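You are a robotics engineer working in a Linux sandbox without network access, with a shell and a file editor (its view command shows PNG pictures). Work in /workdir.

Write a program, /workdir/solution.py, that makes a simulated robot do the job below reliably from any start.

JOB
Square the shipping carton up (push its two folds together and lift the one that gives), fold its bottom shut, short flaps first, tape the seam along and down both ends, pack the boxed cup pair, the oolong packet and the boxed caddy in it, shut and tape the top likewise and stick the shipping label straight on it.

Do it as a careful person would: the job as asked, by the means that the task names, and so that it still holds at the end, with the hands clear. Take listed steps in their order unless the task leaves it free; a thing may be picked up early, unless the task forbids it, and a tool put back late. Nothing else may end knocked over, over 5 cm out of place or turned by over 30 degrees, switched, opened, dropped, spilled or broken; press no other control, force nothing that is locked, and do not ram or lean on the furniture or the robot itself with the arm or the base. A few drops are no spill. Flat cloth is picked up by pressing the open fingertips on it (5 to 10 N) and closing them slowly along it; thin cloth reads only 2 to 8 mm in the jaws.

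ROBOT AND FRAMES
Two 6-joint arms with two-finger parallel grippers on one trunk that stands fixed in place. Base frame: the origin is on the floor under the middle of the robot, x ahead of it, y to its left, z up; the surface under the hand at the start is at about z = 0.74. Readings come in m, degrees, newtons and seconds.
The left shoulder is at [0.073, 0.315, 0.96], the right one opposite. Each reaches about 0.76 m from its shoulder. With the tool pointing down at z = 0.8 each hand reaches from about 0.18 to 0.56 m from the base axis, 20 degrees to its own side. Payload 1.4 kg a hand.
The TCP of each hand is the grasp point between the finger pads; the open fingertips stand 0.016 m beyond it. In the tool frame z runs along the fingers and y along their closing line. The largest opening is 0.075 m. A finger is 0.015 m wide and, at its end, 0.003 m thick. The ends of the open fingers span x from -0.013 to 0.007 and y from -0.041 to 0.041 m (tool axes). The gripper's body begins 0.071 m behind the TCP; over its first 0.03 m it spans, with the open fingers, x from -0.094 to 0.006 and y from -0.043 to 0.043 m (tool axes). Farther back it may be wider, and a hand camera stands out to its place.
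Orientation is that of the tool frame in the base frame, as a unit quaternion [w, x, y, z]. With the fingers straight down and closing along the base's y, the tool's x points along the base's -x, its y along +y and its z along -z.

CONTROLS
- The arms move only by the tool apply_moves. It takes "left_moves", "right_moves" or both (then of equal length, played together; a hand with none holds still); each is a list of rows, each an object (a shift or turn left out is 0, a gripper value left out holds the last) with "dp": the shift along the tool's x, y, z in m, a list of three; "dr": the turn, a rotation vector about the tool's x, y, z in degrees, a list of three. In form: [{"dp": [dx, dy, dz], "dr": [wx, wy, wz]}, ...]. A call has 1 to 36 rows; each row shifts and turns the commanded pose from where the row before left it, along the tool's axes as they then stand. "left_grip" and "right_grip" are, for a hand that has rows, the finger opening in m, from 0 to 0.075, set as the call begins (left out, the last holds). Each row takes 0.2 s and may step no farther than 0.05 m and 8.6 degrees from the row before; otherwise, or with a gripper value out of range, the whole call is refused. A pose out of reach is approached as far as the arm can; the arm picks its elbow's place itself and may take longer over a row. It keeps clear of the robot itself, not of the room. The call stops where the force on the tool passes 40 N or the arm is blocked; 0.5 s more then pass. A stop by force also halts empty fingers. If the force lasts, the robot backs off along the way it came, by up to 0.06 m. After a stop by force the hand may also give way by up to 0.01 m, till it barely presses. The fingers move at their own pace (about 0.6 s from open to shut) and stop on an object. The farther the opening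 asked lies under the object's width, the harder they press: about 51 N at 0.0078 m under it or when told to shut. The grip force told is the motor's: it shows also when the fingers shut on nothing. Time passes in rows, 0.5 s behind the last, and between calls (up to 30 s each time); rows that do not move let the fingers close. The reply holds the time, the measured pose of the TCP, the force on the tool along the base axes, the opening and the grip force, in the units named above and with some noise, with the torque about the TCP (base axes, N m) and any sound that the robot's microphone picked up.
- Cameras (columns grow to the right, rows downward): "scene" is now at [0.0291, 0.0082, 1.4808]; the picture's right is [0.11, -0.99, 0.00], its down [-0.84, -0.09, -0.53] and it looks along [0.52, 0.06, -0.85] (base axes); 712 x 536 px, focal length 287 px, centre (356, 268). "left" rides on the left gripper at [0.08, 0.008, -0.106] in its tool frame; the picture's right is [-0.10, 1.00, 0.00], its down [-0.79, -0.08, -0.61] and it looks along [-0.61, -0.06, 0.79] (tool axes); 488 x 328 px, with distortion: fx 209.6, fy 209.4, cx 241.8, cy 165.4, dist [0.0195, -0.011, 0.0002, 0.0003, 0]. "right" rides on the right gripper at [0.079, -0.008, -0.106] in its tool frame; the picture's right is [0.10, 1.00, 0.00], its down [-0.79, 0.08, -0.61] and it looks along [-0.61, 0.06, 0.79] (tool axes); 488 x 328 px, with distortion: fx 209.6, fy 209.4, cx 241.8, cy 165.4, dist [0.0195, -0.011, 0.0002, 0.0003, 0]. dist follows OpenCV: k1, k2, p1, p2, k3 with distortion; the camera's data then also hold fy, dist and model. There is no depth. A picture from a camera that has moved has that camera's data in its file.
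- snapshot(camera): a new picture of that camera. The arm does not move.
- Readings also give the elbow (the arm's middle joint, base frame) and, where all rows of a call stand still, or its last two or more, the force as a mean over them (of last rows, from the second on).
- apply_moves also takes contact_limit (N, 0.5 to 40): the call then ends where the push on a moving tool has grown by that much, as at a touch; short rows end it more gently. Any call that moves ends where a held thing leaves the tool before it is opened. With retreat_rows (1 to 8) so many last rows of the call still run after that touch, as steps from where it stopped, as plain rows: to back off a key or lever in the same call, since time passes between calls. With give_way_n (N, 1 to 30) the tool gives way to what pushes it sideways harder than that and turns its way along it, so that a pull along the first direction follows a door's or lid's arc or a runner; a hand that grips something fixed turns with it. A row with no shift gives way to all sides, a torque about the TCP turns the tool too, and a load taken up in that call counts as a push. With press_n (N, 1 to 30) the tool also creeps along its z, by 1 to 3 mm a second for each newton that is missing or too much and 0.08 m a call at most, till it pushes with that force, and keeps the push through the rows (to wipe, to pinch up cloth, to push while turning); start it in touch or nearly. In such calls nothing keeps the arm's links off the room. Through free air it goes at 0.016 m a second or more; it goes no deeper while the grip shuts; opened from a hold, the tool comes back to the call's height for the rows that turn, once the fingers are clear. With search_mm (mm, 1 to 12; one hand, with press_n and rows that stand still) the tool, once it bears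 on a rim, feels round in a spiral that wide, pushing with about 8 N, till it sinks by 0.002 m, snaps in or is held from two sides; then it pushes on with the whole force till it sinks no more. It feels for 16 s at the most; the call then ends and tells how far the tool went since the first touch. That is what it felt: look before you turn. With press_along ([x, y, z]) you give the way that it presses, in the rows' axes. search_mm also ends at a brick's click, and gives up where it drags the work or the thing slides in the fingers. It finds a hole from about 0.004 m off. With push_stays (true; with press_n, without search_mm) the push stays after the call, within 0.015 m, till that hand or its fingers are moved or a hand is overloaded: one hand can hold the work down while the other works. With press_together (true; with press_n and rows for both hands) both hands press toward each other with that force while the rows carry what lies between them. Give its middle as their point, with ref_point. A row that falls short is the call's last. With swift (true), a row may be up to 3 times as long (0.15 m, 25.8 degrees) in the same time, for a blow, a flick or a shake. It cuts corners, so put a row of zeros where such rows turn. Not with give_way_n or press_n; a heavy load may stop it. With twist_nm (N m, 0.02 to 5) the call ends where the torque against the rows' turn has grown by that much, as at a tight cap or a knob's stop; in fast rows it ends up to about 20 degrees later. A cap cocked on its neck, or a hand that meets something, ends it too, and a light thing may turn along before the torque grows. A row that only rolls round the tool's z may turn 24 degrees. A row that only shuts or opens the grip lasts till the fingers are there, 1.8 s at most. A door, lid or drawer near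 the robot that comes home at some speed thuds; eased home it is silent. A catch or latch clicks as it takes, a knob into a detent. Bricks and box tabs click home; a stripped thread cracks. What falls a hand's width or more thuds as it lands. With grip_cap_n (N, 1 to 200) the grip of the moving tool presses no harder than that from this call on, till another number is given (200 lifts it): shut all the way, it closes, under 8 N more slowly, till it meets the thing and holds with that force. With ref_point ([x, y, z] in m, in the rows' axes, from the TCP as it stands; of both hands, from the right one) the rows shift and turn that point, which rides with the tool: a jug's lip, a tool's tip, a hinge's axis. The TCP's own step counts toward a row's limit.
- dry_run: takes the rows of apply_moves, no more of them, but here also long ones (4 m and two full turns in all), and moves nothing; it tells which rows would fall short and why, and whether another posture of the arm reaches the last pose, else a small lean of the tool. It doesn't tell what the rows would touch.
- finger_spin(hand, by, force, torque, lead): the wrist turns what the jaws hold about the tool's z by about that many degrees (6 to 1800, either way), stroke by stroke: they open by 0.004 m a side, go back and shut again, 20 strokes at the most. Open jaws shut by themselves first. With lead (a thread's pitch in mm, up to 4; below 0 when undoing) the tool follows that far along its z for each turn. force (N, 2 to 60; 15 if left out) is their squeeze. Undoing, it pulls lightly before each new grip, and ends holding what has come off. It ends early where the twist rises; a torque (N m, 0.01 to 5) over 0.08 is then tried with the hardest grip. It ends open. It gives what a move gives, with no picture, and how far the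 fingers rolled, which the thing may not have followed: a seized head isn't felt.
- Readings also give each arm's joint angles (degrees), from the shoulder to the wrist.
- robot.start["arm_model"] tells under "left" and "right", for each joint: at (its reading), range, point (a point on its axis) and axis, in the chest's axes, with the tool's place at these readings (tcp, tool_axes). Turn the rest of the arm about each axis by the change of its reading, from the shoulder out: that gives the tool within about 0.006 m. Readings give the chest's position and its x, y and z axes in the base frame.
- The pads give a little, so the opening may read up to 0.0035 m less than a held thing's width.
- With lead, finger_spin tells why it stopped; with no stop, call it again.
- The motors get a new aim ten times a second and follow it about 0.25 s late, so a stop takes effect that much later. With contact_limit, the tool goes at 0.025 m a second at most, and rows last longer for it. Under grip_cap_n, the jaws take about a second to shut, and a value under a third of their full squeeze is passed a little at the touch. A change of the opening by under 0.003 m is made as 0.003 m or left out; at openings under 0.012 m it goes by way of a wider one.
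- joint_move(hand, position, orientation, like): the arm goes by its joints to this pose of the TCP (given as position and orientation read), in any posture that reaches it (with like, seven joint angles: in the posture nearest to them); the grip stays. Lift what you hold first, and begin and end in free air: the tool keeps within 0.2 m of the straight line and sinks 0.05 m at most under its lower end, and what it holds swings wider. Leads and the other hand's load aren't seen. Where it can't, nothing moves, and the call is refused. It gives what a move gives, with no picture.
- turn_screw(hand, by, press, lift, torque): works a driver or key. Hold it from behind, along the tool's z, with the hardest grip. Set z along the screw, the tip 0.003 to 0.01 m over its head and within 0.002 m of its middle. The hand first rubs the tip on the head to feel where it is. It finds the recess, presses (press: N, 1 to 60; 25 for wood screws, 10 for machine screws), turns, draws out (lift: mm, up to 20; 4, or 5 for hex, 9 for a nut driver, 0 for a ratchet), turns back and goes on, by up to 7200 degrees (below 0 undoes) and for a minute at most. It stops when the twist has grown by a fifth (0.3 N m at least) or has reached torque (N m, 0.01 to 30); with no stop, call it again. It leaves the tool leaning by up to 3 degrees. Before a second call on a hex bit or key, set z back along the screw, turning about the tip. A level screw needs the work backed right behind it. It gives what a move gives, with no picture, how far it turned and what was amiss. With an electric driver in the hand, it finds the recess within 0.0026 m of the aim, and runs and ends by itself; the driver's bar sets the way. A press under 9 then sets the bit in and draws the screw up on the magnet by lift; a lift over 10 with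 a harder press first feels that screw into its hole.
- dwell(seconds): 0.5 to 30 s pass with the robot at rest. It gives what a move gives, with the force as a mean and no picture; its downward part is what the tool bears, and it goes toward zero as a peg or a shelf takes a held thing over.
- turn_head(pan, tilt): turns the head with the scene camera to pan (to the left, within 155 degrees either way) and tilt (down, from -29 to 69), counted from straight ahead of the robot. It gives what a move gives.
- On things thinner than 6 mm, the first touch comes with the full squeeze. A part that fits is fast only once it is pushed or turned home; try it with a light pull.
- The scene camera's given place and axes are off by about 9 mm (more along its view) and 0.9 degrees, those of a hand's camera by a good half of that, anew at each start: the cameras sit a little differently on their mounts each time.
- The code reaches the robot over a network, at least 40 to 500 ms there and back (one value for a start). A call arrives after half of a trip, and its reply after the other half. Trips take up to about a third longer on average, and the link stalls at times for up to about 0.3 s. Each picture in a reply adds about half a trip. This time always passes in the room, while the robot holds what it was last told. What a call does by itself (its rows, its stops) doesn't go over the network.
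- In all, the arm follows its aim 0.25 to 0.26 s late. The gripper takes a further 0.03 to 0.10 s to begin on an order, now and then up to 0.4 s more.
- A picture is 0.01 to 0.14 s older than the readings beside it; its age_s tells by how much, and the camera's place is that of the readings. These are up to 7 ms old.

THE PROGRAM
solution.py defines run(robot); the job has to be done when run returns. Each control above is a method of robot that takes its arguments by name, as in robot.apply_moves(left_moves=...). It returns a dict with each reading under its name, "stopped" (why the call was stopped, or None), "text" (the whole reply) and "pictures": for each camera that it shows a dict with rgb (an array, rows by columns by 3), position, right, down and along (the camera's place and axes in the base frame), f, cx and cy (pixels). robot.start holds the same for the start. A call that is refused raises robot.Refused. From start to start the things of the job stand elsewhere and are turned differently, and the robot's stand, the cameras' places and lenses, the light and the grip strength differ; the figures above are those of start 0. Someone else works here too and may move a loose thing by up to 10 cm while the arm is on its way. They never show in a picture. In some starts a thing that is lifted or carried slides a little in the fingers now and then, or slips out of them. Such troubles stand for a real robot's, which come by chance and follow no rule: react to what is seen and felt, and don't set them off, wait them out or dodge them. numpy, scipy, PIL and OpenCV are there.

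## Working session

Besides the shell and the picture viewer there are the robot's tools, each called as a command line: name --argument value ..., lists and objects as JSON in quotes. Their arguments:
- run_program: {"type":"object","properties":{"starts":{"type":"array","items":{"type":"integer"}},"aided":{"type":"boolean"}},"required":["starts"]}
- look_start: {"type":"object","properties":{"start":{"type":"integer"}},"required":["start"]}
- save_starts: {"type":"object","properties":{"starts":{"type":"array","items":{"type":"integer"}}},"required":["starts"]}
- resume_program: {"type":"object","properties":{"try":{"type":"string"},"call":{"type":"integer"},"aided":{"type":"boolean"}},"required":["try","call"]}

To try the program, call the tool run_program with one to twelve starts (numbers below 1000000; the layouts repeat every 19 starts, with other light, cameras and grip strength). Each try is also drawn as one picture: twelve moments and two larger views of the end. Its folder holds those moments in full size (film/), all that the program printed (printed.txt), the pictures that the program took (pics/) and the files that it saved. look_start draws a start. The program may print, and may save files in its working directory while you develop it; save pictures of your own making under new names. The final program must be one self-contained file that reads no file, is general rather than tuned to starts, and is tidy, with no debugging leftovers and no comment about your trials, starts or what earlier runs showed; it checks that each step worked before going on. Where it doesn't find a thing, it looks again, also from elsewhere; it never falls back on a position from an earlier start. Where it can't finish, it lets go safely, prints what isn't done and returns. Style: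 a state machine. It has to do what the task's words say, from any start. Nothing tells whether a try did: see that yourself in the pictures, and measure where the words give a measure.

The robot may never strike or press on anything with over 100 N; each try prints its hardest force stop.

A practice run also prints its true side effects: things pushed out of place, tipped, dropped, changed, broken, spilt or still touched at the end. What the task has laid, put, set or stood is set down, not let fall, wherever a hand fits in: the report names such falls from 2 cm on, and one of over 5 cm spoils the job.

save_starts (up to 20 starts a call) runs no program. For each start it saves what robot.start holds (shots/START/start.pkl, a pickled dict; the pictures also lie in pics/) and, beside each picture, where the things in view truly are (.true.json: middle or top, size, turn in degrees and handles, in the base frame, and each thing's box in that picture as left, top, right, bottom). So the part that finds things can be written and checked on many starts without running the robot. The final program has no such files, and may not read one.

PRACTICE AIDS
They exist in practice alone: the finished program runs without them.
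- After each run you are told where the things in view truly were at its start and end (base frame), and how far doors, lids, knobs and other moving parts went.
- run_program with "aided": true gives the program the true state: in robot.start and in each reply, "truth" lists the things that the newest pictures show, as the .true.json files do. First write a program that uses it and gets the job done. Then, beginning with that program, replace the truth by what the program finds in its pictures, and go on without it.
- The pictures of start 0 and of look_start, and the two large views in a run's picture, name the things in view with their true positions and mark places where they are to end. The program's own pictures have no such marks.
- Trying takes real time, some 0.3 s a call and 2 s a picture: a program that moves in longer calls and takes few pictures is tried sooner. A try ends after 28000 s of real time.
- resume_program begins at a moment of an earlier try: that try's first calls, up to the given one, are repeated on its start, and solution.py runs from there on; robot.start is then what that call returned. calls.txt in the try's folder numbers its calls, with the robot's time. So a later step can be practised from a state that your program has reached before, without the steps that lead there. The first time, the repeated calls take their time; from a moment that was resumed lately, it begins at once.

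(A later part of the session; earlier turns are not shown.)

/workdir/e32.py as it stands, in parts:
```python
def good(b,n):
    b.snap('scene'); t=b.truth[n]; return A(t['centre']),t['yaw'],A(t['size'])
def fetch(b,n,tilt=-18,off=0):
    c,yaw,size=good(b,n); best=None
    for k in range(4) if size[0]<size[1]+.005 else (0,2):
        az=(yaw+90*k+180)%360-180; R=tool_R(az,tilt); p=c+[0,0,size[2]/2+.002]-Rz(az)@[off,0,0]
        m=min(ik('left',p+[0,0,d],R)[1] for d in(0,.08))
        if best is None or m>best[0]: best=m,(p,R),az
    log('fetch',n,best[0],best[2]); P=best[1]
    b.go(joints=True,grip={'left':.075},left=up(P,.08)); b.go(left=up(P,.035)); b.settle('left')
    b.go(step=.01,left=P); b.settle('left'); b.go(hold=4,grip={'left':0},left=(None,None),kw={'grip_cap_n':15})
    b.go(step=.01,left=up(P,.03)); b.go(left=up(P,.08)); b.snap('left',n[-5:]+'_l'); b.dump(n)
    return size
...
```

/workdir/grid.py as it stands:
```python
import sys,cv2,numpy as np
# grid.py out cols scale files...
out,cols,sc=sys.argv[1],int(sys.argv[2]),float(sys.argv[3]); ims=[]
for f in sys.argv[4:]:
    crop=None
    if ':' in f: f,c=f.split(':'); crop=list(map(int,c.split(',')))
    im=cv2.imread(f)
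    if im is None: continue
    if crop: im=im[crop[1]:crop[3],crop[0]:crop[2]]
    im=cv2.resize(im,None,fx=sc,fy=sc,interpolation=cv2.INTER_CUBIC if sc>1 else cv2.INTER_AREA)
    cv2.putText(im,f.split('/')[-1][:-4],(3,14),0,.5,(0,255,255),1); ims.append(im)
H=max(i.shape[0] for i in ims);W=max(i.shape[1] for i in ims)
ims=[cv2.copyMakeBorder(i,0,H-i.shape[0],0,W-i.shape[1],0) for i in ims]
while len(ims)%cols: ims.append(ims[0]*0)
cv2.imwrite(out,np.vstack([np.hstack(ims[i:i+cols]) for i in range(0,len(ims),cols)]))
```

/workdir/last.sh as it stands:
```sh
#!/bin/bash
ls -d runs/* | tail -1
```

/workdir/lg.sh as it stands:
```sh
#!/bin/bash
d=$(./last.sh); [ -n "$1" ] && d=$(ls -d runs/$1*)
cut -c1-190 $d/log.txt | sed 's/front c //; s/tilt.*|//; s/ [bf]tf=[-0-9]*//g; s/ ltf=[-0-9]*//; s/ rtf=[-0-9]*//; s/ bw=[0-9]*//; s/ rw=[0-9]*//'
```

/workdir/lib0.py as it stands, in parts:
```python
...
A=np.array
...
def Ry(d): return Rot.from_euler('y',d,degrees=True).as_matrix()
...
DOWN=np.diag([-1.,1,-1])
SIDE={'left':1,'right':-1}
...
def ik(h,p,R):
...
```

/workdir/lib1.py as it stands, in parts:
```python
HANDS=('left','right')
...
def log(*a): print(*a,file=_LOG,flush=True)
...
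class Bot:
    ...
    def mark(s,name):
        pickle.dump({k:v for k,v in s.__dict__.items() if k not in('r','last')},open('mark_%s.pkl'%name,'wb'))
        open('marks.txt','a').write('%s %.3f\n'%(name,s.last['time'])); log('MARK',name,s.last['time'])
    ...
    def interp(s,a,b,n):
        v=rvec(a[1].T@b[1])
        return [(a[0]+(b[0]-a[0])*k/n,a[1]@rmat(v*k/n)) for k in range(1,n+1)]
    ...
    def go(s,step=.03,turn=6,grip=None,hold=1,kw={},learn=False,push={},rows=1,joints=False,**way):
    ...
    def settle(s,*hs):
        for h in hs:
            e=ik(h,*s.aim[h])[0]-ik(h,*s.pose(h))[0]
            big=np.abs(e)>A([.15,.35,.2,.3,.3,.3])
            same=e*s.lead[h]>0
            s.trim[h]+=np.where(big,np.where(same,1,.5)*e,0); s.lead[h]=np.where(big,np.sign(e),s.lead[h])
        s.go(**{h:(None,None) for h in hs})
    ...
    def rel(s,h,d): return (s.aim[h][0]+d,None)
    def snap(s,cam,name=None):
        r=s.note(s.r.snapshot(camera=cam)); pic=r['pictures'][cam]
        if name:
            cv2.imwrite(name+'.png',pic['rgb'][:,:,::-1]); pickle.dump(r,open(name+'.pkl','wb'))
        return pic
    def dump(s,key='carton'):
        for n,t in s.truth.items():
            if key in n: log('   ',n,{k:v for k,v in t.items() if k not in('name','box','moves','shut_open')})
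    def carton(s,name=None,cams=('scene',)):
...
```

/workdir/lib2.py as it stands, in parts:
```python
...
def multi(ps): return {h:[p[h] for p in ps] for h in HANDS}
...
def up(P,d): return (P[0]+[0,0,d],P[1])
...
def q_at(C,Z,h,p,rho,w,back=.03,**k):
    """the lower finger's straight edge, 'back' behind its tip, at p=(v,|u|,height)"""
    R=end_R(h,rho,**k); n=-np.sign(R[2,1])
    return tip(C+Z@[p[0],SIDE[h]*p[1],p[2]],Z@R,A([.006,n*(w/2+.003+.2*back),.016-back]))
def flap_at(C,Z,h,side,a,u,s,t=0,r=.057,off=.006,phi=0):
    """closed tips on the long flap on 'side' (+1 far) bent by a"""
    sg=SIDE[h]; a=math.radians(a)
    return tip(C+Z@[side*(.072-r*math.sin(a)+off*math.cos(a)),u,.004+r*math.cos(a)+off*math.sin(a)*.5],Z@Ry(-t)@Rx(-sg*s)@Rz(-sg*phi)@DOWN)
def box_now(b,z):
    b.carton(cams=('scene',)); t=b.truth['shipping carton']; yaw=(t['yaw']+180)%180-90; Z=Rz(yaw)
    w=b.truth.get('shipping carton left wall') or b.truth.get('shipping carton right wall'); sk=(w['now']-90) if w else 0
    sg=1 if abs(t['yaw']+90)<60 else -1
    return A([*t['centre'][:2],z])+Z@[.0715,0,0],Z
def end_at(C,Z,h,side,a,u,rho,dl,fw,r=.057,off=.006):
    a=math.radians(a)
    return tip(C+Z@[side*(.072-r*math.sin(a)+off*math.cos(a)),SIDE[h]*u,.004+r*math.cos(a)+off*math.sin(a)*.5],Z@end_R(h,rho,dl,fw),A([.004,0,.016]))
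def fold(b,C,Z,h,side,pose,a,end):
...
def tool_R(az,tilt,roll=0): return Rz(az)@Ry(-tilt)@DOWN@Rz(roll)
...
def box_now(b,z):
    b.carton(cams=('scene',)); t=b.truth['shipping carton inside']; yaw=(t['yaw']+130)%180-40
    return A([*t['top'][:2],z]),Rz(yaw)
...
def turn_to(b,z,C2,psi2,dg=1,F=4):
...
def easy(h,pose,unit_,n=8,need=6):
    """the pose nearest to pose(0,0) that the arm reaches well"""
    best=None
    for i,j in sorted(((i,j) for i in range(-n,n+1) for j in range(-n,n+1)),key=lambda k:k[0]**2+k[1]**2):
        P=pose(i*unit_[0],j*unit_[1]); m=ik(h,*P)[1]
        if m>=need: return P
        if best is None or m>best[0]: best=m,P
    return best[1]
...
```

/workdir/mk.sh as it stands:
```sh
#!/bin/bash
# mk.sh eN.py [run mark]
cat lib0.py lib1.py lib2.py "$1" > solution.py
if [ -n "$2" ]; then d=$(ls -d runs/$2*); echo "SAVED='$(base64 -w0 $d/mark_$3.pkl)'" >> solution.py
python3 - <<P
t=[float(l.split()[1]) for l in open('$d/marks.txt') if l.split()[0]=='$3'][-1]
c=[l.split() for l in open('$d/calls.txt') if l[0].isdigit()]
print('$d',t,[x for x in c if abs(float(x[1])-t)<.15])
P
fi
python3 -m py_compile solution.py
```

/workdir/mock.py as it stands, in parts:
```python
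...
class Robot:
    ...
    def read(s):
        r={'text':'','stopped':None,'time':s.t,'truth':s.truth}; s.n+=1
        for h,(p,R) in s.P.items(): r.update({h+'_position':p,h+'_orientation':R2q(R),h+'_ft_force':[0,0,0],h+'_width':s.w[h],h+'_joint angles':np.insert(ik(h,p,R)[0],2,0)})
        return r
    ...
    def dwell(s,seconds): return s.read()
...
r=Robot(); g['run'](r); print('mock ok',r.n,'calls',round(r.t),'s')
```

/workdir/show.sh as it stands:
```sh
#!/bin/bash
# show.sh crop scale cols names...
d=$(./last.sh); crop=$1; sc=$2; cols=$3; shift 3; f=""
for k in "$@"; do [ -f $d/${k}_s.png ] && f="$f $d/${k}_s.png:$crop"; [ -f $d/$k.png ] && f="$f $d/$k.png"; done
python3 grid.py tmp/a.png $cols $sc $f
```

```bash
cd /workdir && ./lg.sh | cut -c1-170
```

```text
   CARTON None [0.488, 0.055, 0.79] yaw -89.0  fbf=90 lbf=89 lw=87 rbf=89
t401.0 l [0.3411 0.1585 0.8244] e [2 2 2] [-0.3 -0.7  1.1] F [-4.3  4.6  0.3] w 0.0361
t401.0 r [ 0.4916 -0.0568  0.8126] e [-1 -4 -9] [-0.3  0.7 -0.5] F [ 5.9 -5.  -0.5] w 0.0357
   CARTON t0 [0.488, 0.061, 0.79] yaw -90.0  bbf=89 lbf=89 lw=87 rbf=89
t402.5 l [0.3557 0.1771 0.8292] e [14  4  7] [ 1.1 -3.8  1.8] F [-0.7  3.2  0.3] w 0.0365
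t402.5 r [ 0.4485 -0.0627  0.8118] e [ -6  -2 -10] [-0.6  2.2 -0.2] F [ 4.3 -3.9 -1. ] w 0.0361
t404.1 l [0.3563 0.1873 0.8203] e [11  2 -2] [ 1.  -3.2 -0.3] F [-2.1  0.4  0.6] w 0.0361
t404.1 r [ 0.4078 -0.0628  0.8146] e [-7  2 -7] [-0.4  2.   0.7] F [ 2.9 -2.8 -2.3] w 0.0361
   CARTON t1 [0.447, 0.038, 0.793] yaw -115.0  fbf=90 lbf=89 lw=87 rbf=89
   CARTON t2 [0.449, 0.038, 0.79] yaw -114.0  bbf=89 lbf=89 lw=87 rbf=89
t413.1 r [ 0.3004 -0.2981  0.9836] e [0 2 4] [0.3 0.7 0.5] F [1.5 0.1 0.4] w 0.0361
t413.1 l [0.3539 0.2984 0.9644] e [ 24  -2 -16] [ 1.1 -2.6  0.6] F [-2.6 -0.1 -0.6] w 0.0361
MARK a 413.1
fetch boxed cup pair 28.374852662660132 -35.0
t415.4 l [0.3193 0.4018 0.8418] e [ 13   3 -18] [ 1.7 -3.   0.9] F [0.5 0.5 0.7] w 0.0749
t416.5 l [0.3154 0.4029 0.798 ] e [  9   4 -17] [ 1.7 -2.8  0.4] F [-0.1 -0.3  0.6] w 0.0749
t417.5 l [0.3161 0.4009 0.8073] e [10  2 -8] [ 0.8 -2.2  0.4] F [ 0.  -1.6 -2. ] w 0.0749
t419.1 l [0.3109 0.4003 0.7715] e [ 5  1 -9] [ 0.6 -1.7  0.2] F [ 0.6 -0.5  0.9] w 0.0749
t420.0 l [0.3123 0.4    0.7758] e [ 6  1 -4] [ 0.2 -1.2  0. ] F [ 0.  0. -2.] w 0.0749
t423.0 l [0.3118 0.399  0.7777] e [ 6  0 -2] [-0.2 -1.   0.2] F [ 0.3  0.  -0.3] w 0.054
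t424.6 l [0.3135 0.3988 0.8036] e [ 8  0 -6] [-0.2 -1.4  0.2] F [ 0.  -1.1 -2.7] w 0.054
t425.7 l [0.3169 0.3987 0.8559] e [11  0 -4] [-0.2 -2.2  0.3] F [ 0.3 -0.4 -3.2] w 0.054
    boxed cup pair {'centre': [0.312, 0.402, 0.837], 'size': [0.104, 0.054, 0.038], 'yaw': -35.0, 'tilt': 1, 'foot_top_z': [0.817, 0.857]}
   CARTON None [0.449, 0.038, 0.79] yaw -114.0  lbf=89 lw=87
t432.1 l [0.3938 0.0853 0.9519] e [ -3 -12 -14] [-1.8  1.   0.2] F [-2.5  3.5 -1.9] w 0.054
t433.1 l [0.397  0.0957 0.9589] e [ 0 -2 -7] [ 0.5  0.8 -0.5] F [ 0.6 -0.2 -2.3] w 0.054
    boxed cup pair {'centre': [0.402, 0.104, 0.938], 'size': [0.104, 0.054, 0.038], 'yaw': -115.0, 'tilt': 2, 'foot_top_z': [0.917, 0.959]}
t435.3 l [0.3956 0.0979 0.8855] e [-1  0 -5] [ 0.6  0.1 -0.6] F [ 0.4 -0.8 -1.1] w 0.054
   CARTON  pair_n [0.45, 0.04, 0.79] yaw -114.0  bbf=89 fbf=90 lbf=89 lw=87 rbf=89
    boxed cup pair {'centre': [0.401, 0.108, 0.867], 'size': [0.104, 0.054, 0.038], 'yaw': -115.0, 'tilt': 4, 'foot_top_z': [0.844, 0.889]}
t437.9 l [0.3979 0.096  0.8028] e [ 1 -2  1] [-0.2 -0.8 -0.5] F [ 0.3 -0.5  0.2] w 0.054
t438.9 l [0.3984 0.0945 0.8019] e [ 1 -3  0] [-0.6 -0.4 -0.5] F [-2.5  2.6 -1.2] w 0.054
   CARTON  pair_o [0.449, 0.041, 0.79] yaw -115.0  bbf=89 fbf=90 lbf=89 lw=87 rbf=89
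    boxed cup pair {'centre': [0.406, 0.104, 0.784], 'size': [0.104, 0.054, 0.038], 'yaw': -115.0, 'tilt': 4, 'foot_top_z': [0.761, 0.806]}
  >> the left forearm leant on something, up to 6 N
t440.6 l [0.4078 0.0871 0.7952] e [ 11 -11   8] [-2.7 -2.5 -0.2] F [ 0.3 -1.   1.1] w 0.054
  >> the left forearm leant on something, up to 9 N
t442.0 l [0.4081 0.087  0.7951] e [ 11 -11   8] [-2.8 -2.6 -0.3] F [-0.3  0.   3. ] w 0.0676
  >> the left forearm leant on something, up to 9 N
t446.0 l [0.3976 0.0998 0.9587] e [ 1  2 -7] [ 1.1  1.5 -0.4] F [ 0.8  0.3 -2. ] w 0.068
   CARTON  pair_p [0.449, 0.04, 0.79] yaw -115.0  bbf=89 fbf=90 lbf=89 lw=87 rbf=89
    boxed cup pair {'centre': [0.411, 0.102, 0.767], 'size': [0.104, 0.054, 0.038], 'yaw': -117.0, 'tilt': 1, 'foot_top_z': [0.747, 0.787]}
t450.9 l [0.3626 0.3049 0.9719] e [3 5 2] [1.5 1.  0. ] F [3.7 1.1 0.8] w 0.068
MARK b 450.9
fetch oolong packet 9.431537321360423 -48.0
t453.6 l [0.4516 0.3246 0.854 ] e [-1  7 -2] [1.6 0.6 0. ] F [-4.3  0.  -0.5] w 0.0749
t454.8 l [0.4503 0.3256 0.8092] e [-3  8 -2] [ 1.7  1.  -0.6] F [ 0.4 -0.2  1. ] w 0.0749
t455.7 l [0.4561 0.3191 0.8115] e [3 1 0] [ 0.6 -0.4 -0.2] F [ 0.6  0.2 -1.3] w 0.0749
t457.3 l [0.4521 0.3189 0.7776] e [-1  1  2] [ 0.5  0.2 -0.1] F [-0.1 -0.5  0.8] w 0.0749
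t458.3 l [0.4532 0.3181 0.7754] e [ 0  0 -1] [ 0.1 -0.2  0.1] F [1.  0.8 1.1] w 0.0749
t461.6 l [0.4514 0.318  0.7736] e [-2  0 -2] [-0.   0.1  0.1] F [-0.5  0.6  3.5] w 0.0494
t463.2 l [0.453  0.317  0.7985] e [ 0 -1 -8] [-0.2  0.5  0.1] F [ 0.   0.3 -2.1] w 0.0494
t464.4 l [0.457  0.3162 0.8529] e [ 4 -2 -3] [-0.3 -0.4  0.3] F [-0.8 -0.9 -1.5] w 0.0494
    oolong packet {'centre': [0.459, 0.317, 0.834], 'size': [0.088, 0.05, 0.034], 'yaw': 132.0, 'tilt': 0, 'foot_top_z': [0.817, 0.852]}
   CARTON None [0.449, 0.04, 0.79] yaw -115.0  bbf=89 fbf=90 lbf=89 lw=87
t471.3 l [0.3962 0.0968 0.9573] e [-3 -5 -4] [-0.6  1.2  0.2] F [-2.9  3.  -1.4] w 0.0494
t472.3 l [0.4008 0.1007 0.9586] e [ 2 -1 -3] [ 0.4  0.3 -0.5] F [ 3.  -3.1  0.6] w 0.0494
    oolong packet {'centre': [0.402, 0.101, 0.939], 'size': [0.088, 0.05, 0.034], 'yaw': 63.0, 'tilt': 1, 'foot_top_z': [0.921, 0.956]}
t474.4 l [0.3991 0.1018 0.8889] e [ 0  0 -1] [ 0.4  0.1 -0.5] F [-0.4 -1.1  0.1] w 0.0494
   CARTON acket_n [0.449, 0.04, 0.79] yaw -115.0  bbf=89 fbf=90 lbf=89 lw=87 rbf=89
    oolong packet {'centre': [0.401, 0.103, 0.871], 'size': [0.088, 0.05, 0.034], 'yaw': 63.0, 'tilt': 1, 'foot_top_z': [0.853, 0.888]}
t476.3 l [0.3987 0.1021 0.8353] e [ 0  0 -1] [ 0.3  0.  -0.5] F [ 0.6 -1.1  0.6] w 0.0494
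t477.3 l [0.3999 0.1013 0.836 ] e [1 0 0] [ 0.1 -0.3 -0.4] F [-1.4  2.1 -0.4] w 0.0494
   CARTON acket_o [0.449, 0.04, 0.79] yaw -115.0  bbf=89 fbf=90 lbf=89 lw=87 rbf=89
    oolong packet {'centre': [0.402, 0.103, 0.818], 'size': [0.088, 0.05, 0.034], 'yaw': 63.0, 'tilt': 0, 'foot_top_z': [0.8, 0.835]}
t479.0 l [0.3997 0.1014 0.8222] e [1 0 1] [-0.  -0.5 -0.2] F [-0.9 -0.9  1. ] w 0.0494
t480.6 l [0.4002 0.1018 0.8223] e [1 0 1] [ 0.2 -0.8 -0.3] F [-0.4 -0.5  0.9] w 0.0635
t483.8 l [0.4015 0.1032 0.9622] e [2 2 1] [ 0.5 -0.5  0. ] F [-0.1 -0.7 -1.4] w 0.0635
   CARTON acket_p [0.449, 0.04, 0.79] yaw -115.0  bbf=89 fbf=90 lbf=89 lw=87 rbf=89
    oolong packet {'centre': [0.402, 0.103, 0.803], 'size': [0.088, 0.05, 0.034], 'yaw': 63.0, 'tilt': 1, 'foot_top_z': [0.785, 0.821]}
t488.7 l [0.3651 0.3045 0.9749] e [5 5 5] [ 1.5 -0.3 -0.2] F [ 2.7 -0.3  1.1] w 0.0635
MARK c 488.7
```

```bash
cd /workdir && python3 - <<'E'
s=open('e32.py').read()
s=s[:s.index('def fetch')]+'''
def grasp_for(c,yaw,size,want):
    """the grip nearest to the wanted tilt that the arm reaches"""
    for tilt in range(want,48,3):
        best=None
        for k in range(4) if size[0]<size[1]+.005 else (0,2):
            az=(yaw+90*k+180)%360-180; R=tool_R(az,tilt); p=c+[0,0,size[2]/2+.002]
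            m=min(ik('left',p+[0,0,d],R)[1] for d in(0,.06))
            if best is None or m>best[0]: best=m,(p,R),az,tilt
        if best[0]>5: return best
def take(b,P):
    b.trim['left']*=0
    b.go(joints=True,grip={'left':.075},left=up(P,.06)); b.go(left=up(P,.035)); b.settle('left')
    b.go(step=.01,left=P); b.settle('left'); b.go(hold=4,grip={'left':0},left=(None,None),kw={'grip_cap_n':15})
    b.go(step=.01,left=up(P,.03)); b.go(left=up(P,.06))
def fetch(b,n,want):
    c,yaw,size=good(b,n); m,P,az,tilt=grasp_for(c,yaw,size,want); log('fetch',n,m,az,tilt); take(b,P); b.snap('left',n[-5:]+'_l'); b.dump(n)
    if tilt>want+7:
        Q=(A([.36,.32,P[0][2]]),tool_R(0,tilt))
        b.go(joints=True,left=up(Q,.06)); b.go(left=up(Q,.015)); b.settle('left'); b.go(step=.005,left=Q)
        b.go(hold=3,left=(None,None),grip={'left':.075}); b.go(left=up(Q,.06)); b.go(joints=True,left=(A([.3,.4,.95]),DOWN))
        if 'MOCK' in globals(): b.truth[n].update(centre=[.36,.32,.76],yaw=0)
        return fetch(b,n,want)
    return size
def place(b,n,size,sg,u,floor,T):
    C,Z=box_now(b,0); w=b.last['left_width']; b.quiet=False
    P=lambda z,t=T: (C+Z@[.003,u,z],Z@Ry(3)@tool_R(-90*sg,-t))
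    top=easy('left',lambda i,j:P(.9075+size[2]+.02,T-abs(i)),(2,0),need=3)
    b.go(joints=True,left=[(A([.36,.3,.97]),DOWN),top]); b.settle('left'); b.snap('left',n[-5:]+'_m'); b.dump(n)
    z=floor+size[2]+.002
    b.go(step=.012,left=P(z+.035)); b.settle('left'); b.carton(n[-5:]+'_o',('scene','left')); b.dump(n)
    for d in(.025,.018,.012,.006):
        b.go(step=.004,left=P(z+d)); b.snap('left'); b.dump(n)
    b.go(hold=3,left=(None,None),grip={'left':min(.075,w+.012)})
    b.go(step=.012,left=[P(.89),top]); b.carton(n[-5:]+'_p',('scene','left')); b.dump(n); b.dump('oolong')
    b.go(joints=True,left=(A([.36,.3,.97]),DOWN))
def run(robot):
    b=Bot(robot); b.quiet=True
    s=fetch(b,'boxed caddy',-13); b.mark('a'); place(b,'boxed caddy',s,-1,-.063,.747,13); b.mark('b')
'''
open('e33.py','w').write(s)
E
./mk.sh e33.py 053 c && python3 mock.py runs/053_start2/mark_c.pkl; grep fetch tmp/log.txt
```

```text
runs/053_start2 488.7 [['360', '488.7', 's', 'apply_moves']]
mock ok 35 calls 43 s
fetch boxed caddy 6.472395460309754 -39.0 8
fetch boxed caddy 41.18801951401939 90 -13
```

resume_program --try "053_start2" --call 360 --aided true

```text
start 2: the program ran to its end; ended at 557 s after 48 calls; force stops 0; side effects: none; picture: runs/054_start2/film.png
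truly, at the start (base frame, m): shipping carton middle [0.451, 0.109, 0.742], turned -90.0 degrees; boxed cup pair middle [0.312, 0.384, 0.759], turned -35.0 degrees; shipping carton inside top [0.408, 0.109, 0.813], turned -90.0 degrees; oolong packet middle [0.453, 0.318, 0.757], turned 132.0 degrees; boxed caddy middle [0.554, 0.417, 0.76], turned -129.0 degrees; shipping label middle [0.628, -0.335, 0.815], turned -90.0 degrees; shipping carton back bottom flap middle [0.366, -0.03, 0.751], turned to 0.0 degrees (shut 90.0, open 0.0); millstone lid middle [0.345, 0.51, 0.752], turned 90.0 degrees; shipping carton back wall middle [0.45, -0.031, 0.751], turned to 178.0 degrees (shut 90.0, open 0.0); shipping carton front bottom flap middle [0.367, 0.109, 0.742], turned to 0.0 degrees (shut 90.0, open 0.0); millstone bowl middle [0.475, 0.524, 0.771], turned -30.0 degrees; shipping carton left bottom flap middle [0.371, 0.14, 0.748], turned to 0.0 degrees (shut 90.0, open 0.0); shipping carton left wall middle [0.451, 0.139, 0.748], turned to 2.0 degrees (shut 90.0, open 0.0); infuser basket middle [0.335, 0.6, 0.758], turned 90.0 degrees; shipping carton back top flap middle [0.534, -0.031, 0.751], turned to 0.0 degrees (shut 90.0, open 0.0); shipping carton left top flap middle [0.531, 0.139, 0.748], turned to 0.0 degrees (shut 90.0, open 0.0)
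truly, at the end (base frame, m): shipping carton middle [0.446, 0.039, 0.79], turned -117.0 degrees; boxed cup pair middle [0.409, 0.101, 0.767], turned -117.0 degrees; shipping carton inside top [0.381, 0.071, 0.749], turned -117.0 degrees; oolong packet middle [0.402, 0.103, 0.803], turned 63.0 degrees; boxed caddy middle [0.355, 0.018, 0.768], turned -118.0 degrees; shipping label middle [0.628, -0.335, 0.815], turned -90.0 degrees; shipping carton left top flap middle [0.427, 0.159, 0.871], turned to -0.6 degrees (shut 90.0, open 0.0); shipping carton back top flap middle [0.316, 0.096, 0.876], turned to 1.3 degrees (shut 90.0, open 0.0); shipping carton left wall middle [0.426, 0.159, 0.791], turned to 87.2 degrees (shut 90.0, open 0.0); red tape gun middle [0.423, -0.302, 0.769], turned -6.0 degrees; shipping carton back wall middle [0.315, 0.097, 0.792], turned to 92.8 degrees (shut 90.0, open 0.0); shipping carton left bottom flap middle [0.411, 0.127, 0.747], turned to 89.7 degrees (shut 90.0, open 0.0); shipping carton front top flap middle [0.448, 0.038, 0.874], turned to -0.9 degrees (shut 90.0, open 0.0); shipping carton right top flap middle [0.336, -0.024, 0.871], turned to -0.0 degrees (shut 90.0, open 0.0); tasting cup middle [0.32, -0.5, 0.754], turned 90.0 degrees; millstone lid middle [0.345, 0.51, 0.752], turned 90.0 degrees
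truly, parts that move: shipping carton back bottom flap turns from 90 (shut) to 0 (open) degrees: 0 at the start, 0 to 89.2 on the way, 89.1 at the end; shipping carton back wall turns from 90 (shut) to 0 (open) degrees: 178 at the start, 92.7 to 178 on the way, 92.8 at the end; shipping carton front bottom flap turns from 90 (shut) to 0 (open) degrees: 0 at the start, 0 to 90.1 on the way, 90 at the end; shipping carton left bottom flap turns from 90 (shut) to 0 (open) degrees: 0 at the start, 0 to 89.8 on the way, 89.7 at the end; shipping carton left wall turns from 90 (shut) to 0 (open) degrees: 2 at the start, 2 to 87.3 on the way, 87.2 at the end; shipping carton back top flap turns from 90 (shut) to 0 (open) degrees: 0 at the start, 0 to 1.4 on the way, 1.3 at the end; shipping carton left top flap turns from 90 (shut) to 0 (open) degrees: 0 at the start, -0.6 to 0.9 on the way, -0.6 at the end; shipping carton right top flap turns from 90 (shut) to 0 (open) degrees: -0 at the start, -0 to -0 on the way, -0 at the end
```

```bash
cd /workdir && ./lg.sh | cut -c1-150; ./show.sh 250,190,470,330 1 3 caddy_m caddy_o_l caddy_p_l
```

```text
fetch boxed caddy 6.472395460309754 -39.0 8
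    boxed caddy {'centre': [0.557, 0.418, 0.82], 'size': [0.054, 0.054, 0.04], 'yaw': -130.0, 'tilt': 1, 'foot_top_z': [0.8, 0.84]}
fetch boxed caddy 41.11825312453202 90.0 -13
    boxed caddy {'centre': [0.364, 0.323, 0.82], 'size': [0.054, 0.054, 0.04], 'yaw': -90.0, 'tilt': 1, 'foot_top_z': [0.799, 0.84]}
MARK a 528.8
   CARTON None [0.446, 0.039, 0.79] yaw -117.0  bbf=89 fbf=90 lbf=89 lw=87
t536.4 l [0.348  0.0046 0.9618] e [-5 -6 -6] [-0.4  1.  -0.5] F [-3.   2.4 -2.8] w 0.054
t537.4 l [0.3519 0.0081 0.967 ] e [-1 -3 -1] [-0.1  0.7  0.5] F [-0.6  1.  -3.5] w 0.054
    boxed caddy {'centre': [0.351, 0.013, 0.94], 'size': [0.054, 0.054, 0.04], 'yaw': -117.0, 'tilt': 4, 'foot_top_z': [0.918, 0.962]}
t540.6 l [0.3506 0.0084 0.8237] e [-3 -2  0] [0.2 0.1 0.5] F [ 0.4 -0.7  0.1] w 0.054
t541.6 l [0.3536 0.0112 0.8242] e [0 1 0] [0.1 0.1 0.1] F [-3.3  0.9 -1.5] w 0.054
   CARTON caddy_o [0.446, 0.039, 0.79] yaw -117.0  bbf=89 fbf=90 lbf=89 lw=87 rbf=89
    boxed caddy {'centre': [0.355, 0.017, 0.799], 'size': [0.054, 0.054, 0.04], 'yaw': -117.0, 'tilt': 3, 'foot_top_z': [0.777, 0.821]}
t543.1 l [0.3542 0.0112 0.814 ] e [1 1 0] [ 0.1 -0.1 -0.1] F [ 0.1 -0.5 -0.1] w 0.054
    boxed caddy {'centre': [0.355, 0.018, 0.789], 'size': [0.054, 0.054, 0.04], 'yaw': -118.0, 'tilt': 4, 'foot_top_z': [0.767, 0.811]}
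t544.4 l [0.3544 0.0111 0.8077] e [1 0 1] [-0.1 -0.3 -0.1] F [-0.5  0.3 -0.7] w 0.054
    boxed caddy {'centre': [0.355, 0.018, 0.783], 'size': [0.054, 0.054, 0.04], 'yaw': -118.0, 'tilt': 3, 'foot_top_z': [0.761, 0.805]}
t545.6 l [0.3531 0.0117 0.8007] e [0 1 0] [ 0.1 -0.1 -0.1] F [-0.1  0.4  1.5] w 0.054
    boxed caddy {'centre': [0.354, 0.019, 0.775], 'size': [0.054, 0.054, 0.04], 'yaw': -118.0, 'tilt': 4, 'foot_top_z': [0.753, 0.798]}
t546.9 l [0.3541 0.0113 0.7953] e [1 1 0] [ 0.1 -0.1 -0.1] F [-0.4 -0.9  1.2] w 0.054
    boxed caddy {'centre': [0.355, 0.018, 0.77], 'size': [0.054, 0.054, 0.04], 'yaw': -118.0, 'tilt': 4, 'foot_top_z': [0.748, 0.792]}
t548.5 l [0.3536 0.0116 0.7943] e [ 0  1 -1] [ 0.1 -0.1 -0.1] F [0.3 0.1 0.8] w 0.0657
t552.3 l [0.3568 0.0121 0.968 ] e [3 1 0] [-0.1 -0.3 -0.1] F [-0.1 -0.4 -1.8] w 0.0657
   CARTON caddy_p [0.446, 0.039, 0.79] yaw -117.0  bbf=89 fbf=90 lw=87 rbf=89
    boxed caddy {'centre': [0.355, 0.018, 0.768], 'size': [0.054, 0.054, 0.04], 'yaw': -118.0, 'tilt': 1, 'foot_top_z': [0.748, 0.789]}
    oolong packet {'centre': [0.402, 0.103, 0.803], 'size': [0.088, 0.05, 0.034], 'yaw': 63.0, 'tilt': 1, 'foot_top_z': [0.785, 0.821]}
t556.7 l [0.3658 0.301  0.9741] e [6 1 4] [ 0.6 -0.6  0.3] F [ 2.3 -0.8  0.4] w 0.0657
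MARK b 556.7
```

View /workdir/tmp/a.png

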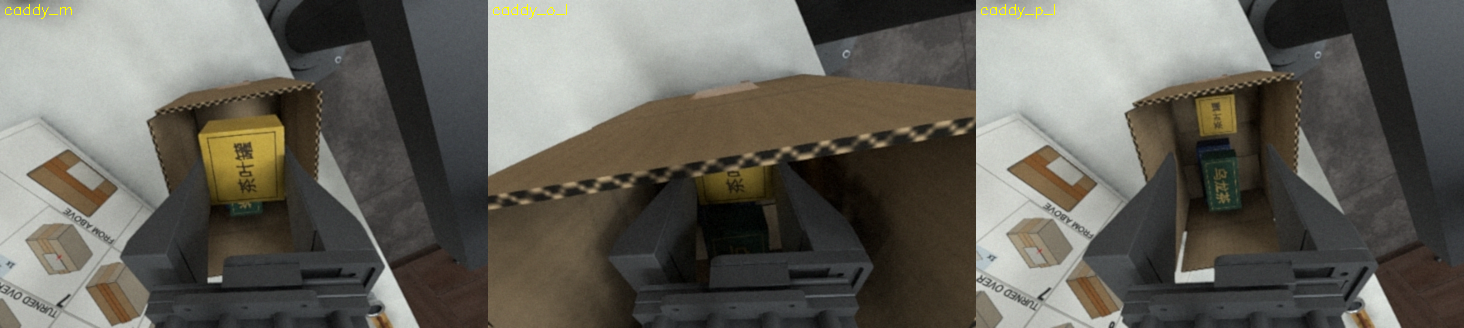

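```bash
cd /workdir && cat >> lib2.py <<'E'
def close_flaps(b,z,s='left',o='right'):
    for h in HANDS: b.trim[h]*=0
    C,Z=box_now(b,z); sg=SIDE[s]
    S=lambda p,rho,w,back=.04: q_at(C,Z,s,p,rho,w,back,fw=5,dl=20)
    H=lambda p,back=.04,dv=.004: q_at(C,Z,o,(p[0]+dv,p[1],p[2]),15,0,back,fw=5,dl=20)
    Q=lambda p,rho,w,back=.04: {o:H(p,back),s:S(p,rho,w,back)}
    both=lambda F: {h:Z@[F[0],SIDE[h]*F[1],F[2]] for h in HANDS}
    V=-.022
    b.quiet=True
    b.go(joints=True,grip={o:0,s:.075},**multi([Q((V,.15,.11),10,.075,0),Q((V,.13,.058),10,.075,0)])); b.settle(*HANDS)
    b.quiet=False
    b.go(step=.01,**multi([Q((V,.1,.058),10,.075,0),Q((V,.075,.054),10,.075,0),Q((V,.055,.037),10,.075,0)]),push=both((0,-2,-1))); b.carton('b')
    b.go(step=.01,**multi([Q((V,.052,.012),10,.075,0),Q((V,.1,.0),15,.075)]),push=both((0,0,-8))); b.carton('c')
    b.go(step=.012,push={o:[0,0,0]},**{o:[H((V,.06,.035),0),H((V,.075,.055),0,.03),H((V,.07,.052),0,.056)]}); b.carton('c1')
    b.go(step=.012,push={o:[0,0,-8]},**{o:[H((V,.055,.03),0,.056),H((V,.1,0),.04,.056)]}); b.carton('c2')
    b.mark('p'); b.quiet=True
    for rho,w in((30,.067),(45,.05),(58,.034),(66,.024)):
        b.go(rows=3,grip={s:w},**{s:S((V,.1,.0),rho,w)})
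    b.quiet=False
    b.r.dwell(seconds=4); b.carton('d'); b.mark('a')
    b.go(rows=3,grip={s:.07},push={s:[0,0,0],o:[0,0,-12]},**{s:S((V-.005,.1,.003),35,.07),o:(None,None)})
    b.go(step=.012,**{s:[S((V-.005,.12,.02),30,.07),S((V-.005,.165,.045),30,.07)]}); b.carton('h')
    C,Z=box_now(b,z)
    N=lambda a,**k: flap_at(C,Z,s,-1,a,-sg*.01,25,35,r=.056,off=.004,**k)
    b.go(joints=True,grip={s:0},**{s:[b.rel(s,[-.05,0,.04]),N(5)]}); b.settle(s); b.mark('b')
    fold(b,C,Z,s,-1,N,25,76)
    b.go(step=.012,push={o:[0,0,0]},**{o:[b.rel(o,[.005,-sg*.01,.03]),b.rel(o,[.01,-sg*.07,.07])]}); b.carton('k')
    b.go(step=.01,push={s:[0,0,-12]},**{s:N(91)}); b.carton('l'); b.mark('c')
    C,Z=box_now(b,z)
    F=lambda a,u=.06: end_at(C,Z,o,1,a,u,40,25,10,r=.06,off=np.interp(a,[0,50],[.014,.006]))
    b.go(joints=True,**{o:[F(-15,.13),F(-15)]}); b.settle(o); b.carton('m')
    fold(b,C,Z,o,1,F,0,86)
    b.r.dwell(seconds=8); b.mark('d')
    b.go(step=.012,push=both((0,0,0)),**{o:[F(a) for a in(70,45,30)],s:[N(a) for a in(70,45,30)]}); b.carton('o')
    b.go(**{h:b.rel(h,[0,SIDE[h]*.12,.04]) for h in HANDS}); b.carton('p'); b.mark('e')
E
sed -i 's/ \[bf\]tf=\[-0-9\]\*/ XX/' lg.sh; cat > lg.sh <<'E'
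#!/bin/bash
# lg.sh [run] [t|b]: which flaps to keep
d=$(./last.sh); [ -n "$1" ] && [ "$1" != . ] && d=$(ls -d runs/$1*)
x=t; [ "$2" = t ] && x=b
cut -c1-230 $d/log.txt | sed "s/front c //; s/tilt.*|//; s/ [bflr]${x}f=[-0-9]*//g; s/ bw=[0-9]*//; s/ rw=[0-9]*//"
E
cat > e34.py <<'E'
def run(robot):
    b=Bot(robot)
    for h in HANDS: b.trim[h]*=0
    turn_to(b,.862,(.39,.07),0,-1); b.mark('z')
    close_flaps(b,.8355,'right','left')
E
./mk.sh e34.py 054 b && python3 mock.py runs/054_start2/mark_b.pkl
```

```text
runs/054_start2 556.7 [['408', '556.7', 's', 'apply_moves']]
mock ok 38 calls 49 s
```

resume_program --try "054_start2" --call 408 --aided true

```text
start 2: the program ran to its end; ended at 647 s after 70 calls; force stops 0; side effects: none; picture: runs/055_start2/film.png
truly, at the start (base frame, m): shipping carton middle [0.451, 0.109, 0.742], turned -90.0 degrees; boxed cup pair middle [0.312, 0.384, 0.759], turned -35.0 degrees; shipping carton inside top [0.408, 0.109, 0.813], turned -90.0 degrees; oolong packet middle [0.453, 0.318, 0.757], turned 132.0 degrees; boxed caddy middle [0.554, 0.417, 0.76], turned -129.0 degrees; shipping label middle [0.628, -0.335, 0.815], turned -90.0 degrees; shipping carton back bottom flap middle [0.366, -0.03, 0.751], turned to 0.0 degrees (shut 90.0, open 0.0); millstone lid middle [0.345, 0.51, 0.752], turned 90.0 degrees; shipping carton back wall middle [0.45, -0.031, 0.751], turned to 178.0 degrees (shut 90.0, open 0.0); shipping carton front bottom flap middle [0.367, 0.109, 0.742], turned to 0.0 degrees (shut 90.0, open 0.0); millstone bowl middle [0.475, 0.524, 0.771], turned -30.0 degrees; shipping carton left bottom flap middle [0.371, 0.14, 0.748], turned to 0.0 degrees (shut 90.0, open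 0.0); shipping carton left wall middle [0.451, 0.139, 0.748], turned to 2.0 degrees (shut 90.0, open 0.0); infuser basket middle [0.335, 0.6, 0.758], turned 90.0 degrees; shipping carton back top flap middle [0.534, -0.031, 0.751], turned to 0.0 degrees (shut 90.0, open 0.0); shipping carton left top flap middle [0.531, 0.139, 0.748], turned to 0.0 degrees (shut 90.0, open 0.0)
truly, at the end (base frame, m): shipping carton middle [0.461, 0.088, 0.79], turned -83.0 degrees; boxed cup pair middle [0.397, 0.119, 0.766], turned -84.0 degrees; oolong packet middle [0.389, 0.118, 0.802], turned 97.0 degrees; shipping label middle [0.628, -0.335, 0.815], turned -90.0 degrees; shipping carton right top flap middle [0.397, 0.01, 0.835], turned to 88.7 degrees (shut 90.0, open 0.0); shipping carton back top flap middle [0.348, 0.068, 0.86], turned to 52.8 degrees (shut 90.0, open 0.0); shipping carton right wall middle [0.403, -0.025, 0.79], turned to 87.3 degrees (shut 90.0, open 0.0); shipping carton front top flap middle [0.433, 0.085, 0.86], turned to 52.3 degrees (shut 90.0, open 0.0); shipping carton left top flap middle [0.384, 0.142, 0.835], turned to 88.7 degrees (shut 90.0, open 0.0); shipping carton back wall middle [0.32, 0.064, 0.79], turned to 92.7 degrees (shut 90.0, open 0.0); shipping carton left wall middle [0.378, 0.177, 0.79], turned to 87.3 degrees (shut 90.0, open 0.0); shipping carton right bottom flap middle [0.397, 0.01, 0.745], turned to 89.7 degrees (shut 90.0, open 0.0); shipping carton back bottom flap middle [0.355, 0.069, 0.742], turned to 90.0 degrees (shut 90.0, open 0.0); shipping carton left bottom flap middle [0.384, 0.142, 0.745], turned to 89.7 degrees (shut 90.0, open 0.0); shipping carton front bottom flap middle [0.426, 0.084, 0.742],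 turned to 90.0 degrees (shut 90.0, open 0.0); millstone bowl middle [0.475, 0.524, 0.771], turned -30.0 degrees
truly, parts that move: shipping carton back bottom flap turns from 90 (shut) to 0 (open) degrees: 0 at the start, 0 to 90 on the way, 90 at the end; shipping carton back wall turns from 90 (shut) to 0 (open) degrees: 178 at the start, 92.7 to 178 on the way, 92.7 at the end; shipping carton front bottom flap turns from 90 (shut) to 0 (open) degrees: 0 at the start, 0 to 90 on the way, 90 at the end; shipping carton left bottom flap turns from 90 (shut) to 0 (open) degrees: 0 at the start, 0 to 89.7 on the way, 89.7 at the end; shipping carton left wall turns from 90 (shut) to 0 (open) degrees: 2 at the start, 2 to 87.3 on the way, 87.3 at the end; shipping carton back top flap turns from 90 (shut) to 0 (open) degrees: 0 at the start, 0 to 90.3 on the way, 52.8 at the end; shipping carton left top flap turns from 90 (shut) to 0 (open) degrees: 0 at the start, -0.6 to 101.4 on the way, 88.7 at the end; shipping carton front top flap turns from 90 (shut) to 0 (open) degrees: -0.9 at the start, -0.9 to 90.3 on the way, 52.3 at the end
```

```bash
cd /workdir && ./lg.sh . t | cut -c1-150
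```

```text
   CARTON None [0.446, 0.039, 0.79] yaw -117.0  btf=1 ftf=0 ltf=0 lw=87 rtf=0
t565.9 l [0.3609 0.1939 0.8257] e [ 1 -3  4] [-0.6 -1.6 -0.8] F [ 0.7  0.5 -1.2] w 0.0357
t565.9 r [ 0.3961 -0.0568  0.8218] e [-4  3  0] [0.6 0.5 0.6] F [ 1.9 -2.8 -0.2] w 0.0361
   CARTON t0 [0.445, 0.039, 0.791] yaw -117.0  btf=1 ftf=0 ltf=0 lw=87 rtf=0
t567.4 l [0.3325 0.19   0.8292] e [-3  1  7] [-0.5 -0.8 -1.5] F [ 1.1  5.2 -2. ] w 0.0357
t567.4 r [ 0.426  -0.0498  0.8208] e [-8  1 -1] [0.3 1.6 0.6] F [-2.6 -2.4  1. ] w 0.0361
t568.8 l [0.313  0.1775 0.831 ] e [-1  2  9] [-0.5 -1.  -0.8] F [-0.3  3.4 -3.1] w 0.0357
t568.8 r [ 0.4611 -0.0378  0.8212] e [-5 -2 -1] [ 0.3  1.4 -0.1] F [-1.7 -4.1 -0.1] w 0.0357
   CARTON t1 [0.461, 0.082, 0.79] yaw -87.0  btf=1 ftf=0 ltf=0 lw=87 rtf=0
   CARTON t2 [0.461, 0.082, 0.79] yaw -86.0  btf=1 ftf=0 ltf=0 lw=87 rtf=0
MARK z 572.8
   CARTON None [0.461, 0.082, 0.79] yaw -86.0  btf=1 ftf=0 ltf=0 lw=87 rtf=0
t580.4 l [0.3619 0.1415 0.8869] e [-4  1  3] [-0.6  0.7 -0.6] F [-0.5  4.1  3.9] w 0.0
t580.4 r [0.3289 0.0062 0.8854] e [-4 -3 -5] [-0.7  1.2 -0.1] F [-2.2 -4.6  2.7] w 0.0749
   CARTON b [0.461, 0.082, 0.79] yaw -86.0  btf=0 ftf=0 ltf=50 lw=87 rtf=58
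t582.5 l [0.3528 0.1426 0.8386] e [-8 -4  3] [-1.5  1.  -1.7] F [ 1.1 -2.3  8.5] w 0.0
t582.5 r [0.3304 0.0042 0.8417] e [ 1  1 -3] [-0.3 -2.5  0.3] F [-0.2  1.   7.7] w 0.0749
   CARTON c [0.46, 0.082, 0.792] yaw -86.0  btf=0 ftf=0 ltf=101 lw=87 rtf=107
t585.6 l [0.4174 0.159  0.897 ] e [ 1  0 -2] [ 1.  -0.2 -0.1] F [-2.7  0.1  0.9] w 0.0
   CARTON c1 [0.46, 0.082, 0.792] yaw -86.0  btf=0 ftf=0 ltf=52 lw=87 rtf=107
t587.9 l [0.4068 0.1491 0.8385] e [-6 -1  3] [-1.4  1.3 -0.7] F [-0.2  1.4 10.1] w 0.0
   CARTON c2 [0.46, 0.082, 0.791] yaw -86.0  btf=0 ftf=0 ltf=101 lw=87 rtf=106
MARK p 587.9
   CARTON d [0.461, 0.082, 0.79] yaw -86.0  btf=52 ftf=0 ltf=101 lw=87 rtf=94
MARK a 593.5
t600.2 r [0.3308 0.0112 0.8657] e [-6  4  5] [1.1 0.3 1.5] F [ 0.5 -0.1  1.2] w 0.0699
t600.2 l [0.4072 0.1498 0.8368] e [-6  0  1] [-1.7  0.6 -0.8] F [-1.9  0.9 14.8] w 0.0
t602.5 r [ 0.3379 -0.0577  0.8978] e [ 0  1 -2] [-0.2 -0.3 -0.4] F [-1.   0.  -2.4] w 0.0699
   CARTON h [0.461, 0.083, 0.79] yaw -86.0  btf=27 ftf=0 ltf=101 lw=87 rtf=88
   CARTON None [0.461, 0.083, 0.79] yaw -86.0  btf=27 ftf=0 ltf=101 lw=87 rtf=88
t606.5 r [0.3062 0.0739 0.901 ] e [-2  2 -5] [-0.2  0.4  0.3] F [-1.7 -3.3 -1.2] w 0.0
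t607.5 r [0.3094 0.0716 0.9032] e [ 2  0 -2] [-0.2  0.3 -0.4] F [-0.3 -0.7 -0.7] w 0.0
MARK b 607.5
   CARTON None [0.461, 0.083, 0.79] yaw -86.0  btf=41 ftf=0 ltf=101 lw=87 rtf=88
      fold aim 39 est 48 off 0.001 F 6.0 [-5.9 -0.8  0.9] [-0.005  -0.0012 -0.    ]
   CARTON None [0.461, 0.083, 0.79] yaw -86.0  btf=58 ftf=0 ltf=101 lw=87 rtf=88
      fold aim 62 est 62 off 0.001 F 4.5 [-5.9 -3.5  5.4] [-0.0021 -0.0007 -0.    ]
   CARTON None [0.461, 0.083, 0.79] yaw -86.0  btf=75 ftf=0 ltf=101 lw=87 rtf=89
      fold aim 76 est 76 off 0.003 F 4.0 [-3.5 -1.8  7.2] [-0.0009  0.     -0.    ]
t616.3 l [0.4255 0.2199 0.904 ] e [ 3  0 -2] [ 0.7 -0.1 -0.5] F [-2.7 -2.5 -0.1] w 0.0
   CARTON k [0.463, 0.089, 0.79] yaw -84.0  btf=75 ftf=0 ltf=88 lw=87 rtf=89
t617.6 r [0.3592 0.0745 0.8516] e [-4 -1  1] [-0.2  1.1  0.6] F [-2.1 -1.7 17.7] w 0.0
   CARTON l [0.463, 0.089, 0.79] yaw -84.0  btf=90 ftf=0 ltf=90 lw=87 rtf=90
MARK c 617.6
   CARTON None [0.463, 0.089, 0.79] yaw -84.0  btf=90 ftf=0 ltf=90 lw=87 rtf=90
t621.0 l [0.4826 0.1553 0.9037] e [-3 -6 -1] [-0.8  0.6 -1.6] F [ 3.2  1.  -0.4] w 0.0
t621.9 l [0.4858 0.1602 0.9057] e [ 0 -1  1] [-0.4  0.1  0.2] F [ 3.3  1.1 -0.8] w 0.0
   CARTON m [0.463, 0.089, 0.79] yaw -84.0  btf=90 ftf=0 ltf=90 lw=87 rtf=90
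   CARTON None [0.463, 0.089, 0.79] yaw -84.0  btf=90 ftf=15 ltf=90 lw=87 rtf=90
      fold aim 14 est 20 off 0.001 F 6.0 [7.9 1.8 0. ] [ 0.0024 -0.0003  0.    ]
   CARTON None [0.464, 0.089, 0.79] yaw -84.0  btf=90 ftf=27 ltf=90 lw=87 rtf=90
      fold aim 34 est 32 off 0.001 F 4.5 [ 8.8 -0.7 -0.9] [0.0017 0.     0.    ]
   CARTON None [0.464, 0.09, 0.79] yaw -84.0  btf=90 ftf=31 ltf=90 lw=87 rtf=90
      fold aim 46 est 38 off 0.001 F 4.2 [ 7.1 -0.7  0.8] [ 0.0014 -0.0001 -0.    ]
   CARTON None [0.464, 0.09, 0.79] yaw -84.0  btf=90 ftf=43 ltf=90 lw=87 rtf=90
      fold aim 52 est 48 off 0.001 F 5.5 [ 7.  -2.2  2.2] [ 0.0017 -0.0001  0.    ]
   CARTON None [0.464, 0.09, 0.79] yaw -84.0  btf=90 ftf=61 ltf=90 lw=87 rtf=90
      fold aim 62 est 62 off 0.002 F 5.8 [4.3 0.7 4.1] [ 0.0014 -0.0001 -0.    ]
   CARTON None [0.464, 0.09, 0.79] yaw -84.0  btf=90 ftf=76 ltf=90 lw=87 rtf=90
      fold aim 76 est 76 off 0.002 F 5.0 [ 2.1 -0.1  6.2] [ 0.0008 -0.0003 -0.    ]
   CARTON None [0.464, 0.09, 0.79] yaw -84.0  btf=90 ftf=90 ltf=90 lw=87 rtf=90
      fold aim 90 est 88 off 0.001 F 4.2 [0.4 0.8 4.3] [-0.0001 -0.0007 -0.    ]
MARK d 633.4
t644.5 l [0.4352 0.1559 0.9061] e [1 0 3] [ 0.3 -1.1  0.3] F [-1.9 -0.8  0.4] w 0.0
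t644.5 r [0.3333 0.0733 0.8968] e [ 0 -2 -2] [-0.6  0.7 -0.3] F [ 1.8  1.7 -0.3] w 0.0
   CARTON o [0.461, 0.088, 0.79] yaw -83.0  btf=52 ftf=52 ltf=88 lw=87 rtf=88
t646.4 l [0.4392 0.281  0.9427] e [ 5  5 -1] [ 1.2 -0.5  0.7] F [-1.6 -1.6 -0.5] w 0.0
t646.4 r [ 0.3345 -0.0423  0.9445] e [1 2 5] [ 0.5 -0.4 -0.2] F [2.2 1.7 0. ] w 0.0
   CARTON p [0.461, 0.088, 0.79] yaw -83.0  btf=52 ftf=52 ltf=88 lw=87 rtf=88
MARK e 646.4
```

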